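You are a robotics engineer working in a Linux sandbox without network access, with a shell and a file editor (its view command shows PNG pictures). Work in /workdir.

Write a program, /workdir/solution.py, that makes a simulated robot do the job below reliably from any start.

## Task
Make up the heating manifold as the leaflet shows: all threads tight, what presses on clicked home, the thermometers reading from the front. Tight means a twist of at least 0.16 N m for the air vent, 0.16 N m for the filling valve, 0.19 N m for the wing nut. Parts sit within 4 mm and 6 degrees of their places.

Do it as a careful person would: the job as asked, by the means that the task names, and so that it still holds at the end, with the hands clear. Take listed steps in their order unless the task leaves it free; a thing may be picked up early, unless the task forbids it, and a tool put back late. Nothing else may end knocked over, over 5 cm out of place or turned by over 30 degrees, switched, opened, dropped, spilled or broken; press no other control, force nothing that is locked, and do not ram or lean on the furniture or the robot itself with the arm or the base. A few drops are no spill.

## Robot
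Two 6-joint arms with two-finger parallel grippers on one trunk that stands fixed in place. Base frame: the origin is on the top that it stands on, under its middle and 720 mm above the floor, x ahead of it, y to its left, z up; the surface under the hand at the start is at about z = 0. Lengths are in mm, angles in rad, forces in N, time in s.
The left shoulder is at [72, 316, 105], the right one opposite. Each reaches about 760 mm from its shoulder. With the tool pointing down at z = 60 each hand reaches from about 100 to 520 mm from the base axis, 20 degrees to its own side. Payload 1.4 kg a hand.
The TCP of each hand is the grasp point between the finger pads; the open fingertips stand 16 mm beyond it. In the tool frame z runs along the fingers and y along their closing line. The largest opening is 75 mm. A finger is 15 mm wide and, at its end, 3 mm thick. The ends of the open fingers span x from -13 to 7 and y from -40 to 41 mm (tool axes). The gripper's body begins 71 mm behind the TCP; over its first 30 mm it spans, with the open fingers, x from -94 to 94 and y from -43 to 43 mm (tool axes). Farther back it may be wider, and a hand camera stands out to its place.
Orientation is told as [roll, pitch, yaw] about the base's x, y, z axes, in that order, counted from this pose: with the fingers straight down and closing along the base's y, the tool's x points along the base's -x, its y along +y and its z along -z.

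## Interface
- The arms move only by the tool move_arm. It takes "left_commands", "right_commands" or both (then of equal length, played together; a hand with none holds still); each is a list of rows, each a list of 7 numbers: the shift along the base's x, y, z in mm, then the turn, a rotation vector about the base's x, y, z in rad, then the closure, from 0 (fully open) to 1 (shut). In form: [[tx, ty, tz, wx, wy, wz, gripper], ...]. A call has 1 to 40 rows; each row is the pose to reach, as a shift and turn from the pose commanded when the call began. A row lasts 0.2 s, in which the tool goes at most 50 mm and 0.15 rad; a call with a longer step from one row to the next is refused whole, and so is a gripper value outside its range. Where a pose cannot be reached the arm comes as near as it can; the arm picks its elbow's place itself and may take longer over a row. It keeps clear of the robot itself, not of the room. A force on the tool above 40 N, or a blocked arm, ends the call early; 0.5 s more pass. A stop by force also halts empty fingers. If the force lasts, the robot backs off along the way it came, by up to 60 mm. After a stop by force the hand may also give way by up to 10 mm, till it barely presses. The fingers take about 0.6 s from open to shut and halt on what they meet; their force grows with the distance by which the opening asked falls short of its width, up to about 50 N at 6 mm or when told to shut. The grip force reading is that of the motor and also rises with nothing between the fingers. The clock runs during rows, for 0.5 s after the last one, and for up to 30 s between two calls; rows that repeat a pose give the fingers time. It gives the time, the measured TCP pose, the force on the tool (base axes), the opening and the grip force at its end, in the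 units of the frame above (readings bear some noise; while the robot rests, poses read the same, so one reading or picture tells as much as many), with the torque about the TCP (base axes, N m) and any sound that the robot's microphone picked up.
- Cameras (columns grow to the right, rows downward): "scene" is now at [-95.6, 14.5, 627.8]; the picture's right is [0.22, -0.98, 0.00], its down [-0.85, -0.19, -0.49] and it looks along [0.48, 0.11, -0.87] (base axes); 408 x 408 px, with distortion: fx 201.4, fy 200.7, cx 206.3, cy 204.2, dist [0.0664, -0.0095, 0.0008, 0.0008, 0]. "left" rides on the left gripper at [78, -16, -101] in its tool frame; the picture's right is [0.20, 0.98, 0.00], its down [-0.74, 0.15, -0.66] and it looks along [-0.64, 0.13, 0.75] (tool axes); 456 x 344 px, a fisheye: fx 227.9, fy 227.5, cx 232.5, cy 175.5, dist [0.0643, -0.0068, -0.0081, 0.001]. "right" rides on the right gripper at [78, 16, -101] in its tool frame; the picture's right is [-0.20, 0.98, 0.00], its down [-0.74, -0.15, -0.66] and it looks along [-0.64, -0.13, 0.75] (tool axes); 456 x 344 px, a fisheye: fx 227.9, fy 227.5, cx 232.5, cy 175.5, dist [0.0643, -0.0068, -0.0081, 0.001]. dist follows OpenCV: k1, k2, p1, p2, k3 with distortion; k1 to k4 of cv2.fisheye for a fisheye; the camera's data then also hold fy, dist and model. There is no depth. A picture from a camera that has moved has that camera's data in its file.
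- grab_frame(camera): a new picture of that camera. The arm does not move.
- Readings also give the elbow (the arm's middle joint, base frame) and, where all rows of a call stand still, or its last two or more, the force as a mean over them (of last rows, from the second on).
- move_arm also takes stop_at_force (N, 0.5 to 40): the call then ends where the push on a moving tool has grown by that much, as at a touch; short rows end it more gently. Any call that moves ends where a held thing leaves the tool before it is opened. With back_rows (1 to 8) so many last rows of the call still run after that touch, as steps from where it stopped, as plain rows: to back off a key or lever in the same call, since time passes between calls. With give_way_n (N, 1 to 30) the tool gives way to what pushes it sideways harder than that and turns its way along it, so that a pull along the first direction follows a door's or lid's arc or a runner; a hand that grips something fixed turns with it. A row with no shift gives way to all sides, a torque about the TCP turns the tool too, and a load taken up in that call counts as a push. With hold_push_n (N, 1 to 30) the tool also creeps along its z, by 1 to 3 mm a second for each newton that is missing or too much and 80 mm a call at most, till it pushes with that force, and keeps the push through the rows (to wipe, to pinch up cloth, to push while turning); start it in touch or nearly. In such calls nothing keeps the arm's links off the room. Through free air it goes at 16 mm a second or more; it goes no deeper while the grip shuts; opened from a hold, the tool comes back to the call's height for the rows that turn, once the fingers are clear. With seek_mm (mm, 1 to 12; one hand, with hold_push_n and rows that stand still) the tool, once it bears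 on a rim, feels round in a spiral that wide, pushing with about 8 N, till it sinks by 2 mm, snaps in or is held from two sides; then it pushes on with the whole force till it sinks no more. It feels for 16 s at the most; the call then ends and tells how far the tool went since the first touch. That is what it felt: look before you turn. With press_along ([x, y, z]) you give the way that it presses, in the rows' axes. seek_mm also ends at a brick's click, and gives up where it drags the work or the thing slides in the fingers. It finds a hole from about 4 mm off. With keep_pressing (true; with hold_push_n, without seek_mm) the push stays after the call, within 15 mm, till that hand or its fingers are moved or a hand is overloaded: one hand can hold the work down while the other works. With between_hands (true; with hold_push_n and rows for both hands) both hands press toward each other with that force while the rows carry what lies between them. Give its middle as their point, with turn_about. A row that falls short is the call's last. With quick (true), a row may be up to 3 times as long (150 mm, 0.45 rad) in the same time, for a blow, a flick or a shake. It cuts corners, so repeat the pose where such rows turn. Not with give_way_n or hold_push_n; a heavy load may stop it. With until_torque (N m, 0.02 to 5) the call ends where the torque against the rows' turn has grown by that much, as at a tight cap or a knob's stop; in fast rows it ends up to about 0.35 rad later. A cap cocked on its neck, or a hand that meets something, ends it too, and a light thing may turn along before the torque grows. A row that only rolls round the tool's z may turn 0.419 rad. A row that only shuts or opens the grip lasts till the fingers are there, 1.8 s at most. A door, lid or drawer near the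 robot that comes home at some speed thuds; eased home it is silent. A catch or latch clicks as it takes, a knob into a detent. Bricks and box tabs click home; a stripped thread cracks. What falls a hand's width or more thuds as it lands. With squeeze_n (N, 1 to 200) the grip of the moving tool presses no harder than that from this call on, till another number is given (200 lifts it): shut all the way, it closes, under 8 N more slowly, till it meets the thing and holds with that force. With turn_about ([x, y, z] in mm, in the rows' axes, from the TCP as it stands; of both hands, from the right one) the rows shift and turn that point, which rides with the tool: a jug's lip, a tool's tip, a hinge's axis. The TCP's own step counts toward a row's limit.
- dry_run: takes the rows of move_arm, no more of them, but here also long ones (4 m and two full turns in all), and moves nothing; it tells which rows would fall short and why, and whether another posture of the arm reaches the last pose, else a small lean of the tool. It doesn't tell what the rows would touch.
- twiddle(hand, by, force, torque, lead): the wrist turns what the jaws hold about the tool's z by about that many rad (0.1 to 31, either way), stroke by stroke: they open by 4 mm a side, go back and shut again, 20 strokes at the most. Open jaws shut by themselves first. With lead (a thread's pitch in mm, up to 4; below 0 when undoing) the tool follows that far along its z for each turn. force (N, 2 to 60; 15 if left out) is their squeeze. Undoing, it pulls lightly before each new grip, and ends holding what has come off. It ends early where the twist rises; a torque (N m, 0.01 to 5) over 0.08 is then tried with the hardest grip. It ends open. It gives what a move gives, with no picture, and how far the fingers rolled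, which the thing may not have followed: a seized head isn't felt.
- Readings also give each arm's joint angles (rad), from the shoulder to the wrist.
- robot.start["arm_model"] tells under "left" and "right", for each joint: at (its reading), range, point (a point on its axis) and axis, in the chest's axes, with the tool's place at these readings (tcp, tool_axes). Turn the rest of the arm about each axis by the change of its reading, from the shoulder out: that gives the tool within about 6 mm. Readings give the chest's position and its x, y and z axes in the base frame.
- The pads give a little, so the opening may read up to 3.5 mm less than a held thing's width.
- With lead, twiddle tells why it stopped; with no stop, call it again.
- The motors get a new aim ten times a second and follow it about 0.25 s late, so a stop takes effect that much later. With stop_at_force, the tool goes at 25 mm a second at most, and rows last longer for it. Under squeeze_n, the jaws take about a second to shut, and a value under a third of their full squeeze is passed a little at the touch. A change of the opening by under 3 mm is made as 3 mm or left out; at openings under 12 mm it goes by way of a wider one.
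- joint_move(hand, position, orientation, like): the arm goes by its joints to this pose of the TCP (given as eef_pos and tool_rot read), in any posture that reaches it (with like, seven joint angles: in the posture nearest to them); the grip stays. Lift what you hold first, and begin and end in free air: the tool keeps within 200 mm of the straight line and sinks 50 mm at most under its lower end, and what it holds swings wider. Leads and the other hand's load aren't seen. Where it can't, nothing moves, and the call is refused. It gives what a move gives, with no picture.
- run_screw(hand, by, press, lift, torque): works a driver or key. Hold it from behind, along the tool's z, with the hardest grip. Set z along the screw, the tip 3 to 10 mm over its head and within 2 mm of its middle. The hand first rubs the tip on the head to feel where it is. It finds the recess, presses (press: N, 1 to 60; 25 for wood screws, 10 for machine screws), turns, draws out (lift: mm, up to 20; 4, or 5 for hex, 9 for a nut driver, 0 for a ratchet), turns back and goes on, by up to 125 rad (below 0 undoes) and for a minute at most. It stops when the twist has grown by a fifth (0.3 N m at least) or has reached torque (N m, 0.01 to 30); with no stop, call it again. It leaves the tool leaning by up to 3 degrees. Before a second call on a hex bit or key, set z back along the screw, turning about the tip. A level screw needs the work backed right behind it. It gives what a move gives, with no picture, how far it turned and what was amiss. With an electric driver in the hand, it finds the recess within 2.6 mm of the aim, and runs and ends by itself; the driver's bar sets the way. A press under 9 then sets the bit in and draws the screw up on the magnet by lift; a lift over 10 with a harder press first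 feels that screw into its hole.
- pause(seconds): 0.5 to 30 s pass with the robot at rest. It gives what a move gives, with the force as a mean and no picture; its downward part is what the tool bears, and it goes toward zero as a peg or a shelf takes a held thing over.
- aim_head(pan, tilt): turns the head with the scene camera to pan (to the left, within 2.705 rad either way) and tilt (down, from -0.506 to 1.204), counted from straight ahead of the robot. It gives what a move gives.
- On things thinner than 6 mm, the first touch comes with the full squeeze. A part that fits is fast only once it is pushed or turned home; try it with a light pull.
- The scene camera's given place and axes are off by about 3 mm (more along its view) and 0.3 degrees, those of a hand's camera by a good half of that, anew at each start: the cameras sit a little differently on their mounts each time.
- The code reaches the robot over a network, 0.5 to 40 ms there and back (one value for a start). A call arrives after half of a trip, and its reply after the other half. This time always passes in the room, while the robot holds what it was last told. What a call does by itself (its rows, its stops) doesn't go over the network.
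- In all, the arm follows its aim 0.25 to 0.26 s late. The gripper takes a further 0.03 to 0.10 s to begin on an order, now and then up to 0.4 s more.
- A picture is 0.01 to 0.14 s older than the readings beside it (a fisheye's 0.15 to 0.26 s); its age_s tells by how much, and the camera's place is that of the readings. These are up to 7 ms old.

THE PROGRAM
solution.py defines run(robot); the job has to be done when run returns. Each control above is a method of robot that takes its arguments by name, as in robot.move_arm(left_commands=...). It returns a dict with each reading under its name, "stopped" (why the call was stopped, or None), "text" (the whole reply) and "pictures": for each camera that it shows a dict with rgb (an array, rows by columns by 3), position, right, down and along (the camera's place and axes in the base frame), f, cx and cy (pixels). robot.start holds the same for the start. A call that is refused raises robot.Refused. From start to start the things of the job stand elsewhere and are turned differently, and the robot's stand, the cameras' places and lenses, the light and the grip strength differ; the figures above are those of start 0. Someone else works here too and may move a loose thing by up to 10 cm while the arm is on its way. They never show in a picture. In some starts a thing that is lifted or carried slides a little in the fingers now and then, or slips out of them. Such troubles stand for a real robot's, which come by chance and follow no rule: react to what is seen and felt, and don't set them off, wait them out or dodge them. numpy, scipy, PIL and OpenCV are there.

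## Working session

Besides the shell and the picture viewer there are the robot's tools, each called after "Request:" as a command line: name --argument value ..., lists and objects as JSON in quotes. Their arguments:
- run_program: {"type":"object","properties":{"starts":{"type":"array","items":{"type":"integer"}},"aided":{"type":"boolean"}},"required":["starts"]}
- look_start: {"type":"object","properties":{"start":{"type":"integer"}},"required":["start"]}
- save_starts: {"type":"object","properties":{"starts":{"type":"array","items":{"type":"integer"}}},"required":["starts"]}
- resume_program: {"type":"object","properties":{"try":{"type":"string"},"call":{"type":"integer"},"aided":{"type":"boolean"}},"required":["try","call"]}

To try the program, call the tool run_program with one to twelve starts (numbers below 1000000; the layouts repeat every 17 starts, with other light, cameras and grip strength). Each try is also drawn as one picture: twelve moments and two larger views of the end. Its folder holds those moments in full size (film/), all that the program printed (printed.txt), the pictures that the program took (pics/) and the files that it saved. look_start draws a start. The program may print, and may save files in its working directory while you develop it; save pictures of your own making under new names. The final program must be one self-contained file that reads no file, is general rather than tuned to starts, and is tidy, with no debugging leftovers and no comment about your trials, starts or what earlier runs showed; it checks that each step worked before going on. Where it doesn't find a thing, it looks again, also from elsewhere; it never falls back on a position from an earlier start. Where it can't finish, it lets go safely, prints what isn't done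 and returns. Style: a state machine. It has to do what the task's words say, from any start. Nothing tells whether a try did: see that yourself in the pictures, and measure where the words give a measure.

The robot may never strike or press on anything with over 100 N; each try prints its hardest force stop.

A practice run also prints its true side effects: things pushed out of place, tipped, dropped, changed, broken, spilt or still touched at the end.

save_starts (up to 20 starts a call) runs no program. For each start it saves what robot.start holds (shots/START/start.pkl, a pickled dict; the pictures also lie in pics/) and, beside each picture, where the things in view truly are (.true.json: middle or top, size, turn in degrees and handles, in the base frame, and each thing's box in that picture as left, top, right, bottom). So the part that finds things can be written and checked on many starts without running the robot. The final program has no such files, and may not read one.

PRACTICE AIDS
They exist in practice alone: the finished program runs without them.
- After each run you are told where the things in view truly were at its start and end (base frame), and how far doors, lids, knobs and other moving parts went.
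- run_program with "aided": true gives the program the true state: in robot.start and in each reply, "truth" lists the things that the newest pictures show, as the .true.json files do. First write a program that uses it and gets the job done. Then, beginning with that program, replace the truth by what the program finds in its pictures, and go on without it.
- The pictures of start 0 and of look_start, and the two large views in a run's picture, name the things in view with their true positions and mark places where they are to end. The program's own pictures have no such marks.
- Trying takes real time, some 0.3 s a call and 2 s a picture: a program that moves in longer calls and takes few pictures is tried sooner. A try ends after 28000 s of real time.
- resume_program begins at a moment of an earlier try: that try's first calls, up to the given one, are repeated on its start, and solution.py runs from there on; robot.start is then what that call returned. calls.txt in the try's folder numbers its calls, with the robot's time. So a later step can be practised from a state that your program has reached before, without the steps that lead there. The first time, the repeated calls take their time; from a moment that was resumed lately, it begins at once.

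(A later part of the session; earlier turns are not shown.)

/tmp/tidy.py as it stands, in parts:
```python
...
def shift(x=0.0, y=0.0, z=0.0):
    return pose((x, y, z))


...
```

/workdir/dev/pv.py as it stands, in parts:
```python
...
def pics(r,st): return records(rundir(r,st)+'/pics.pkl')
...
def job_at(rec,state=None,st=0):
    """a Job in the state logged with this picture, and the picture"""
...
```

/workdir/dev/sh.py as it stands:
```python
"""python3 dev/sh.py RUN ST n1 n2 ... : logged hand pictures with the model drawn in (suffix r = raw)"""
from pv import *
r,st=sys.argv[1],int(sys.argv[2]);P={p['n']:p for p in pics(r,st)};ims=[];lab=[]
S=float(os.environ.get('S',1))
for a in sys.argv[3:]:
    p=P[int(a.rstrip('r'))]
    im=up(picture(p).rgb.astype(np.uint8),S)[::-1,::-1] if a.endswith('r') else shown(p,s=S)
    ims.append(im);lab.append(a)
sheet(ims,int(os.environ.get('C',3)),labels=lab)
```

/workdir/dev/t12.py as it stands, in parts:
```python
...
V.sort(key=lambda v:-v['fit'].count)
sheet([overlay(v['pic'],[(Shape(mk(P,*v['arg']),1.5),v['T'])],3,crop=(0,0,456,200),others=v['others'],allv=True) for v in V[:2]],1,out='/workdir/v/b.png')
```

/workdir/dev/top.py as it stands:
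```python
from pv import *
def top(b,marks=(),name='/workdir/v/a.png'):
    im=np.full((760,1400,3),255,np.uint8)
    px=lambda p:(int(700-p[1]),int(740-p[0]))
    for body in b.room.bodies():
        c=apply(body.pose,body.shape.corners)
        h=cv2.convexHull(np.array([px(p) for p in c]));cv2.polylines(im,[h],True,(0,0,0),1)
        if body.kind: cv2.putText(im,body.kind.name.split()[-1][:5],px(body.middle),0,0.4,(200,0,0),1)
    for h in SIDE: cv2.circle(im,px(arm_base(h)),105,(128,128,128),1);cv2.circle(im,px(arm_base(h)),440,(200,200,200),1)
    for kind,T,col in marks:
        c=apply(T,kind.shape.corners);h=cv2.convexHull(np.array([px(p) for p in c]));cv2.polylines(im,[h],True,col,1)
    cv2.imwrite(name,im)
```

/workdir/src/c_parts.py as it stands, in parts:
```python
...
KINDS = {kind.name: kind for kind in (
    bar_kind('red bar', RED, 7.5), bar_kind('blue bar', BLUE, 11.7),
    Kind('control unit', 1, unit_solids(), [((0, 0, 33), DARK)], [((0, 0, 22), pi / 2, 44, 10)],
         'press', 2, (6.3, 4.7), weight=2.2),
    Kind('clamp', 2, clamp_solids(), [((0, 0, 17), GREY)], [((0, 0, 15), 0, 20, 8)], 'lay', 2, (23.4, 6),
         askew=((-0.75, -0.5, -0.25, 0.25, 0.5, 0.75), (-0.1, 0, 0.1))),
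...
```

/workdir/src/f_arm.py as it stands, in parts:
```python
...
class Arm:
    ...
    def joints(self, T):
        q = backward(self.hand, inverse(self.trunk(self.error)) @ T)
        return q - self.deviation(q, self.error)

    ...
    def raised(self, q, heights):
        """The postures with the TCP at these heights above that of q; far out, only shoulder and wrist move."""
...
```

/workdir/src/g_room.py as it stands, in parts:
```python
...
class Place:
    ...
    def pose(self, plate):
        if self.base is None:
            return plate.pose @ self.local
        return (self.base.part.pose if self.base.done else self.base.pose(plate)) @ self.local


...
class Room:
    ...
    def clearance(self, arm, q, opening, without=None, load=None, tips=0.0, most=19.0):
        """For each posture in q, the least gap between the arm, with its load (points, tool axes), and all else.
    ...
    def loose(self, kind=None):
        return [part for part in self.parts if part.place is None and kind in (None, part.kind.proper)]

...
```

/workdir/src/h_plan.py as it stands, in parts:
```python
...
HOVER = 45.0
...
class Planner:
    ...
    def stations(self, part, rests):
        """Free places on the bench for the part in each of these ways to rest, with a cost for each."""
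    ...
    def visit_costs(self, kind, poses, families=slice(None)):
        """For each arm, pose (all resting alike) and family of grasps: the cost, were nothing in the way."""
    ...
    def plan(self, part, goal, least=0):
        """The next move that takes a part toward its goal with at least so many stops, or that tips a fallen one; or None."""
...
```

View /workdir/v/a.png

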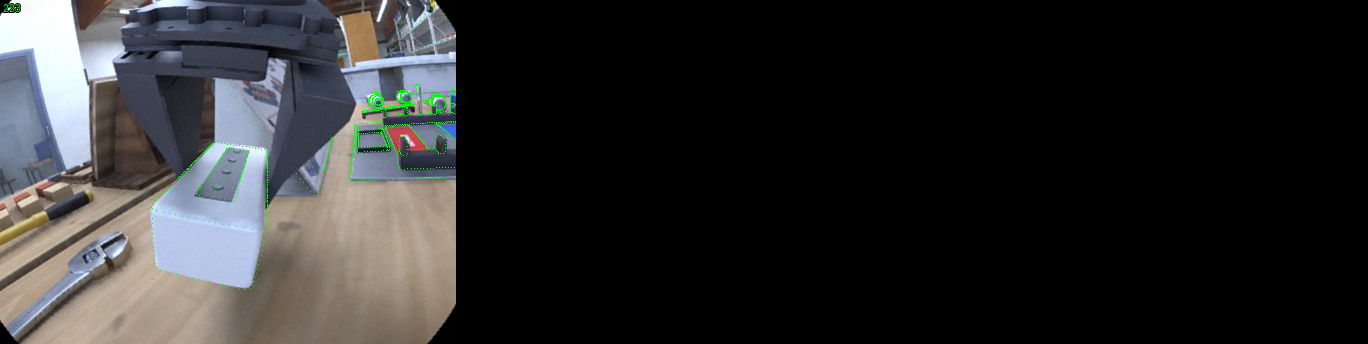

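```bash
cd /workdir; grep -v -E 'remeasure|dial|STATE|hold |press |scrub|missing' runs/022_start77/log.txt | cut -c1-230 | head -90
```

```text
 258 139 SURVEYED bar(178,149)0.48 bar(194,-324)0.57 unit(521,333)0.81 clamp(447,-364)0.95 clamp(306,-413)0.87 actua(358,-603)0.94 actua(506,-381)0.91 actua(390,-420)0.86 actua(477,-639)0.82 therm(408,96)0.94 therm(405,205)0.76 ve
 258 139 SKIP ()
 258 139 CLEAR clamp [448 -364 8.53] 4.6765943
 304 149   grip clamp above -2.59 off [-0.5 -0.6 -2.6|0.002 0.021 -0.010] width 19.1 of 20 loose False F 0.15
 320 159   set down clamp miss [-1.2 -1.4 0.0|-0.003 0.003 0.003] above 3.25 F 5.98 lean 0
 324 163 CLEAR red thermometer [409 96.9 13.1] 4.9959793
 334 169 TROUBLE the red thermometer lies otherwise than thought
 334 170 CLEAR red thermometer [408 98.9 12.8] 4.9912376
 344 179   grip red thermometer above 1.08 off [-1.1 -0.0 1.1|0.000 0.000 -0.001] width 38.9 of 40 loose False F 0.25
 358 188   set down red thermometer miss [2.9 1.0 -0.0|-0.007 -0.002 -0.001] above 2.57 F 5.39 lean 0
 361 193 CLEAR filling valve [507 148 15] 11.527624
 365 197    forms [('filling valve', np.float64(0.59), np.float64(0.6))]
 374 203   grip filling valve above 4.27 off [-4.0 3.1 2.3|-0.009 0.013 -0.003] width 28.4 of 30 loose False F 0.44
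 393 213   set down filling valve miss [-0.7 -2.5 -0.0|-0.006 0.009 -0.006] above 1.54 F 2.18 lean 0.262
 397 220 CLEAR flow meter [353 117 28.7] 5.093662
 413 229   grip flow meter above 0.531 off [0.1 0.2 0.5|0.003 0.019 0.009] width 26.7 of 28 loose False F 0.01
 428 239   set down flow meter miss [0.7 0.5 -0.0|0.001 0.022 0.004] above 2.35 F 4.9 lean 0
 432 242 checkpoint 242
 432 242 PLAN control unit [522 333 16.5] merit 0.808 left cost 9.780222 final False tilt 0.131
 446 252   grip control unit above -1.15 off [-1.3 -0.1 -1.0|0.008 -0.008 -0.003] width 43.5 of 44 loose False F -0.6
 461 261   set down control unit miss [-1.8 -1.5 -0.0|-0.003 0.011 -0.006] above 3.92 F 1.66 lean 0
 465 264 NO PLAN control unit [array([259.233,  74.37 ,  17.818])]
 469 268 PLAN control unit [258 74.3 16.5] merit 0.598 right cost 1.9624472 final False tilt 0.262
 482 275    forms [('control unit on its back', np.float64(0.93), np.float64(0.5))]
 493 281   grip control unit on its back above -1.96 off [-1.0 -2.6 -1.7|-0.003 -0.001 0.010] width 43.5 of 44 loose False F 0.08
 530 297   set down control unit on its back miss [0.0 1.0 0.0|-0.017 0.024 0.008] above 7.58 F 2.61 lean 1.57
 535 300    LOST control unit on its back [130 -500 0] [('control unit on its back', array([ 197., -536.,   16.]), np.float64(0.27))]
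 535 300 PLAN control unit [197 -536 16.5] merit 0.267 right cost 1.386874 final False tilt 0.393
 542 304    forms [('control unit on its back', np.float64(0.0), np.float64(0.1))]
 542 304    forms [('control unit on its back', np.float64(0.0), np.float64(0.1))]
 542 304 TROUBLE the control unit on its back is not where it was
 542 304 NO PLAN control unit []
 546 308 PLAN control unit [106 -575 22] merit 0.79 right cost 1.5505103 final False tilt 0.262
 551 312    forms [('control unit on its back', np.float64(0.4), np.float64(0.1)), ('control unit on its side', np.float64(0.69), np.float64(1.8))]
 551 312 TROUBLE the control unit on its side lies otherwise than thought
 551 312 PLAN control unit [105 -572 23.8] merit 0.79 right cost 1.4453725 final False tilt 0.394
 555 316    forms [('control unit on its back', np.float64(0.46), np.float64(0.4)), ('control unit on its side', np.float64(0.97), np.float64(2.4))]
 555 316 TROUBLE the control unit on its side lies otherwise than thought
 555 316 PLAN control unit [106 -572 24.4] merit 0.973 right cost 1.5639054 final False tilt 0.275
 559 320    forms [('control unit on its back', np.float64(0.45), np.float64(0.1)), ('control unit on its side', np.float64(0.69), np.float64(1.9))]
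 559 320 TROUBLE the control unit on its side lies otherwise than thought
 559 320 PLAN control unit [107 -573 23.9] merit 0.973 right cost 1.6734838 final False tilt 0.507
 564 324    forms [('control unit on its side', np.float64(0.95), np.float64(2.9))]
 570 327 TROUBLE the control unit on its side lies otherwise than it seemed from above
 570 327 PLAN control unit [107 -571 25.7] merit 0.973 right cost 1.5611506 final False tilt 0.273
 574 331    forms [('control unit on its back', np.float64(0.44), np.float64(0.1)), ('control unit on its side', np.float64(0.71), np.float64(2.3))]
 580 334 TROUBLE the control unit on its side lies otherwise than it seemed from above
 580 334 PLAN control unit [107 -571 26.8] merit 0.973 right cost 2.0074418 final False tilt 0.516
 590 339    forms [('control unit on its back', np.float64(0.45), np.float64(1.1)), ('control unit on its side', np.float64(0.94), np.float64(4.2))]
 590 339 TROUBLE the control unit on its side lies otherwise than thought
 590 339 PLAN control unit [105 -575 26.2] merit 0.973 right cost 4.5966554 final False tilt 0.271
 600 344    forms [('control unit on its back', np.float64(0.41), np.float64(0.0)), ('control unit on its side', np.float64(0.93), np.float64(5.6))]
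 600 344 TROUBLE the control unit on its side lies otherwise than thought
 600 344 PLAN control unit [107 -571 27.6] merit 0.973 right cost 1.8639882 final False tilt 0.519
 610 349    forms [('control unit on its back', np.float64(0.46), np.float64(1.1)), ('control unit on its side', np.float64(0.94), np.float64(4.1))]
 610 349 TROUBLE the control unit on its side lies otherwise than thought
 610 349 PLAN control unit [105 -575 26.1] merit 0.973 right cost 4.595262 final False tilt 0.27
 620 354    forms [('control unit on its back', np.float64(0.4), np.float64(0.0)), ('control unit on its side', np.float64(0.93), np.float64(5.4))]
 628 359   grip control unit on its side above -1.11 off [0.7 0.4 -1.0|-0.004 -0.022 0.018] width 33.6 of 33 loose False F 0.03
 642 367   set down control unit on its side miss [-2.2 0.1 0.0|-0.005 0.010 -0.007] above 0.804 F 0.5 lean 1.57
 647 370    LOST control unit on its side [130 -550 0] []
 647 370 NO PLAN control unit []
 652 374 PLAN control unit [102 -623 16.5] merit 0.812 right cost 1.4415396 final False tilt 0.393
 661 379    forms [('control unit on its back', np.float64(0.99), np.float64(1.5))]
 669 384   grip control unit on its back above -0.039 off [1.4 1.3 -0.5|-0.004 -0.026 0.000] width 43.5 of 44 loose False F -0.31
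 692 396   set down control unit on its back miss [-2.2 -1.2 0.0|-0.006 0.020 0.003] above 5.82 F 1.95 lean 1.57
 696 399    LOST control unit on its back [130 -550 0] [('control unit on end', array([ 144., -544.,   55.]), np.float64(0.75))]
 696 399 PLAN control unit [144 -544 55] merit 0.752 right cost 5.231876 final False tilt 0
 710 404    forms [('control unit on end', np.float64(0.96), np.float64(0.1))]
 718 408   grip control unit on end above -0.888 off [0.1 -0.0 -0.9|0.039 0.015 -0.007] width 43.8 of 44 loose False F -0.23
 732 417   set down control unit on end miss [0.7 -0.8 0.0|-0.013 0.004 0.003] above 2.64 F 3.14 lean 0
 736 420    LOST control unit on end [130 -550 0] [('control unit on its side', array([ 194., -555.,   22.]), np.float64(0.31)), ('control unit on end', array([ 130., -548.,   55.]), np.float64(0.7))]
 736 420 PLAN control unit [130 -548 55] merit 0.702 right cost 1.1715729 final False tilt 0.785
 743 424    forms [('control unit on end', np.float64(0.91), np.float64(0.7))]
 754 430   grip control unit on end above 0.655 off [-1.8 0.1 -0.6|0.004 0.026 -0.008] width 43.5 of 44 loose False F 0.02
 772 439   set down control unit on end miss [0.7 -0.5 0.0|0.007 -0.009 -0.001] above 6.61 F 0.98 lean 1.57
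 775 442    LOST control unit on end [430 -525 0] [('control unit on its side', array([ 194., -555.,   22.]), np.float64(0.31))]
 775 442 PLAN control unit [194 -555 22] merit 0.305 right cost 3.1957705 final False tilt 0.916
 781 446    forms [('control unit on its side', np.float64(0.0), np.float64(1.2))]
 781 446    forms [('control unit on its side', np.float64(0.0), np.float64(1.2))]
 781 446 TROUBLE the control unit on its side is not where it was
 781 446 NO PLAN control unit []
 785 455 PLAN red bar [178 147 27.2] merit 0.734 left cost 18.269876 final False tilt 0.348
 804 466   grip red bar above 0.889 off [-2.1 0.3 0.7|-0.001 0.002 -0.007] width 38.3 of 44 loose True F 8.04
 806 468 TROUBLE there is no room to set the red bar down
 832 482   set down red bar miss [-0.4 0.4 -0.0|-0.027 -0.007 -0.004] above 7.78 F 6.7 lean 0
 835 488 PLAN red bar [185 198 28] merit 0.734 left cost 16.967613 final False tilt 0.16
 853 497   grip red bar above 1.34 off [-0.5 1.1 1.2|0.020 0.016 -0.004] width 37.4 of 40 loose True F 1.86
 885 513   set down red bar miss [2.7 -0.5 -0.0|-0.014 -0.008 0.001] above 3.96 F 1.93 lean 0
 889 518 PLAN red bar [202 147 26.1] merit 0.796 right cost 0.5367122 final True tilt 0.382
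```

```bash
cd /workdir/dev; sed -n '/PLAN control unit \[522/,/grip control unit on its back/p' ../runs/022_start77/log.txt | cut -c1-200 | head -40; C=3 S=1 python3 sh.py 22 77 246 258 264 268 275 278
```

```text
 432 242 PLAN control unit [522 333 16.5] merit 0.808 left cost 9.780222 final False tilt 0.131
 432 242 STATE pick
 436 246    remeasure control unit q 0.959 first 0.959 hidden False n 283 moved [1.6 -1.7 -1.1|-0.004 0.006 0.001]
 439 248    remeasure control unit q 0.933 first 0.933 hidden False n 282 moved [0.2 -1.6 -1.3|-0.008 -0.008 -0.004]
 446 252   grip control unit above -1.15 off [-1.3 -0.1 -1.0|0.008 -0.008 -0.003] width 43.5 of 44 loose False F -0.6
 448 254    hold control unit sup 0.887 first 0.887 n 200 moved [0.3 -0.3 -0.3|0.011 0.003 -0.004] w 43.5
 448 254 STATE set_down
 455 258    hold control unit sup 0.955 first 0.955 n 209 moved [-0.034 0.122 -0.148 -0.002 -0.003 0] w 43.5
 461 261   set down control unit miss [-1.8 -1.5 -0.0|-0.003 0.011 -0.006] above 3.92 F 1.66 lean 0
 465 264    remeasure red bar q 0.521 first 0.521 hidden True n 139 moved [0.4 -3.3 -0.0|-0.018 0.008 3.135]
 465 264    remeasure flow meter q 0.95 first 0.95 hidden True n 43.8 moved [0.9 -0.5 0.3|-0.002 -0.008 -0.036]
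 465 264    remeasure control unit q 0.942 first 0.942 hidden False n 205 moved [0.2 -2.1 1.3|-0.005 0.011 -0.007]
 465 264 STATE clear
 465 264 STATE choose
 465 264 NO PLAN control unit [array([259.233,  74.37 ,  17.818])]
 465 264 STATE search
 469 268 STATE choose
 469 268 PLAN control unit [258 74.3 16.5] merit 0.598 right cost 1.9624472 final False tilt 0.262
 469 268 STATE pick
 482 275    remeasure red bar q 0.718 first 0.718 hidden True n 151 moved [-0.3 0.7 1.7|0.005 0.007 -0.002]
 482 275    remeasure flow meter q 0.739 first 0.739 hidden False n 15.9 moved [0.7 2.7 -0.7|0.001 -0.001 0.016]
 482 275    forms [('control unit on its back', np.float64(0.93), np.float64(0.5))]
 482 275    remeasure control unit on its back q 0.927 first 0.927 hidden False n 124 moved [1.7 2.6 0.5|0.006 -0.008 -0.010]
 486 277    remeasure control unit on its back q 0.905 first 0.905 hidden False n 118 moved [0.8 -0.2 0.7|-0.000 0.004 0.002]
 493 281   grip control unit on its back above -1.96 off [-1.0 -2.6 -1.7|-0.003 -0.001 0.010] width 43.5 of 44 loose False F 0.08Traceback (most recent call last):
  File "/workdir/dev/sh.py", line 6, in <module>
    p=P[int(a.rstrip('r'))]
      ~^^^^^^^^^^^^^^^^^^^^
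KeyError: 278
```

```bash
cd /workdir/dev; C=3 S=1 python3 sh.py 22 77 246 258 264 268 275r 277; cat > t143.py <<'EOF'
from top import *
P={p['n']:p for p in pics(22,77)}
rec=P[268];b,arm,pic=job_at(P[264],st=77)
part=b.room.loose(KINDS['control unit'])[0]
part.pose=shift(*(np.array([259.233,74.37,17.818])-part.middle))@part.pose
print(part.pose.round(2))
S,c=b.planner.stations(part,part.kind.rests)
top(b,[(part.kind,T,(0,160,0)) for T in S[0]],'/workdir/v/b.png')
kind=part.kind
for arm in b.arms:
    v=b.planner.visit_costs(kind,part.pose[None])[b.arms.index(arm),0]
    for f in np.argsort(v)[:12]:
        T=part.pose@kind.grasps[kind.first[f]];q=arm.raised(arm.joints(T),(0,15,30,HOVER))
        print(arm.hand,f,v[f].round(2),b.room.clearance(arm,q,66,None,tips=6.0).round(1),b.room.clearance(arm,q,58,None,tips=6.0).round(1),b.room.clearance(arm,q[:2],44,part,tips=6.0).round(1))
m=b.planner.plan(part,b.place.pose(b.room.plate));print(m and (m.cost,m.arm.hand,m.stops is None))
EOF
python3 t143.py
```

```text
[[  1.    -0.01   0.   259.23]
 [  0.01   1.     0.    74.37]
 [  0.     0.     1.     1.32]
 [  0.     0.     0.     1.  ]]
right 16 0.0 [ 7.3  7.1 10.7 19. ] [ 4.   3.8 10.7 19. ] [15.8 19. ]
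right 14 0.02 [ 6.8  6.6 10.7 19. ] [ 4.3  3.7  9.8 19. ] [19. 19.]
right 12 0.07 [ 6.2  6.2 10.7 19. ] [ 4.6  4.2  9.2 19. ] [18.5 19. ]
right 10 0.15 [ 7.   5.9 10.7 19. ] [ 4.9  4.7  8.7 19. ] [17. 19.]
right 8 0.27 [ 6.2  6.  10.7 19. ] [ 5.1  5.   8.3 19. ] [15.9 19. ]
right 6 0.41 [ 5.6  6.1 10.7 19. ] [ 4.1  5.1  8.1 19. ] [15.6 19. ]
right 4 0.59 [ 4.5  6.1 10.6 19. ] [ 4.4  5.1  8.2 19. ] [12. 19.]
right 2 1.82 [ 2.1  5.9 10.6 19. ] [ 4.9  4.8  8.4 19. ] [ 5.7 17.6]
right 74 4.36 [ 6.5  7.8  8.9 19. ] [ 5.   4.8  6.7 19. ] [15.5 19. ]
right 69 4.38 [ 5.4  7.2  8.9 18.7] [ 4.7  4.2  5.7 19. ] [14.1 19. ]
right 68 4.38 [ 6.2  6.4  9.1 19. ] [ 4.7  4.6  7.2 19. ] [15.5 19. ]
right 63 4.45 [ 6.   5.3  9.2 19. ] [ 3.9  4.2  6.7 19. ] [14.8 19. ]
left 17 0.0 [ 7.2  6.6 10.4 19. ] [ 4.1  3.9  9.1 19. ] [16.8 19. ]
left 15 0.02 [ 6.7  6.1 10.3 19. ] [ 4.2  3.7  8.2 19. ] [19. 19.]
left 19 0.02 [ 6.5  6.7 10.5 19. ] [ 4.4  4.   9.5 19. ] [14.1 19. ]
left 13 0.07 [ 6.2  6.  10.2 19. ] [ 4.5  4.   7.4 19. ] [18.4 19. ]
left 21 0.07 [ 4.5  6.7 10.6 19. ] [ 4.5  3.9  9.5 19. ] [10.2 18.5]
left 23 0.15 [-1.9  6.8 10.6 19. ] [ 0.1  3.9  9.6 19. ] [ 5.  14.8]
left 11 0.15 [ 7.   6.5 10.1 19. ] [ 4.8  4.3  6.8 19. ] [17.8 19. ]
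left 9 0.27 [ 3.1  6.4  9.9 19. ] [ 3.1  4.7  6.4 18.9] [ 3.1 13.6]
left 7 0.41 [-11.4  -4.1   5.9  15.6] [-11.4  -4.1   5.9  15.6] [-11.4  -4.1]
left 5 0.59 [-13.1 -13.2 -12.2  -2.3] [-13.1 -13.2 -12.2  -2.3] [-13.1 -13.2]
left 25 0.76 [-3.6  5.9 10.7 19. ] [-3.6  3.8  9.9 19. ] [-0.9 10.6]
left 3 1.82 [-14.2 -13.7 -13.9 -14.7] [-14.2 -13.7 -13.9 -14.7] [-14.2 -13.7]
(np.float32(1.2517376), 'right', True)
```

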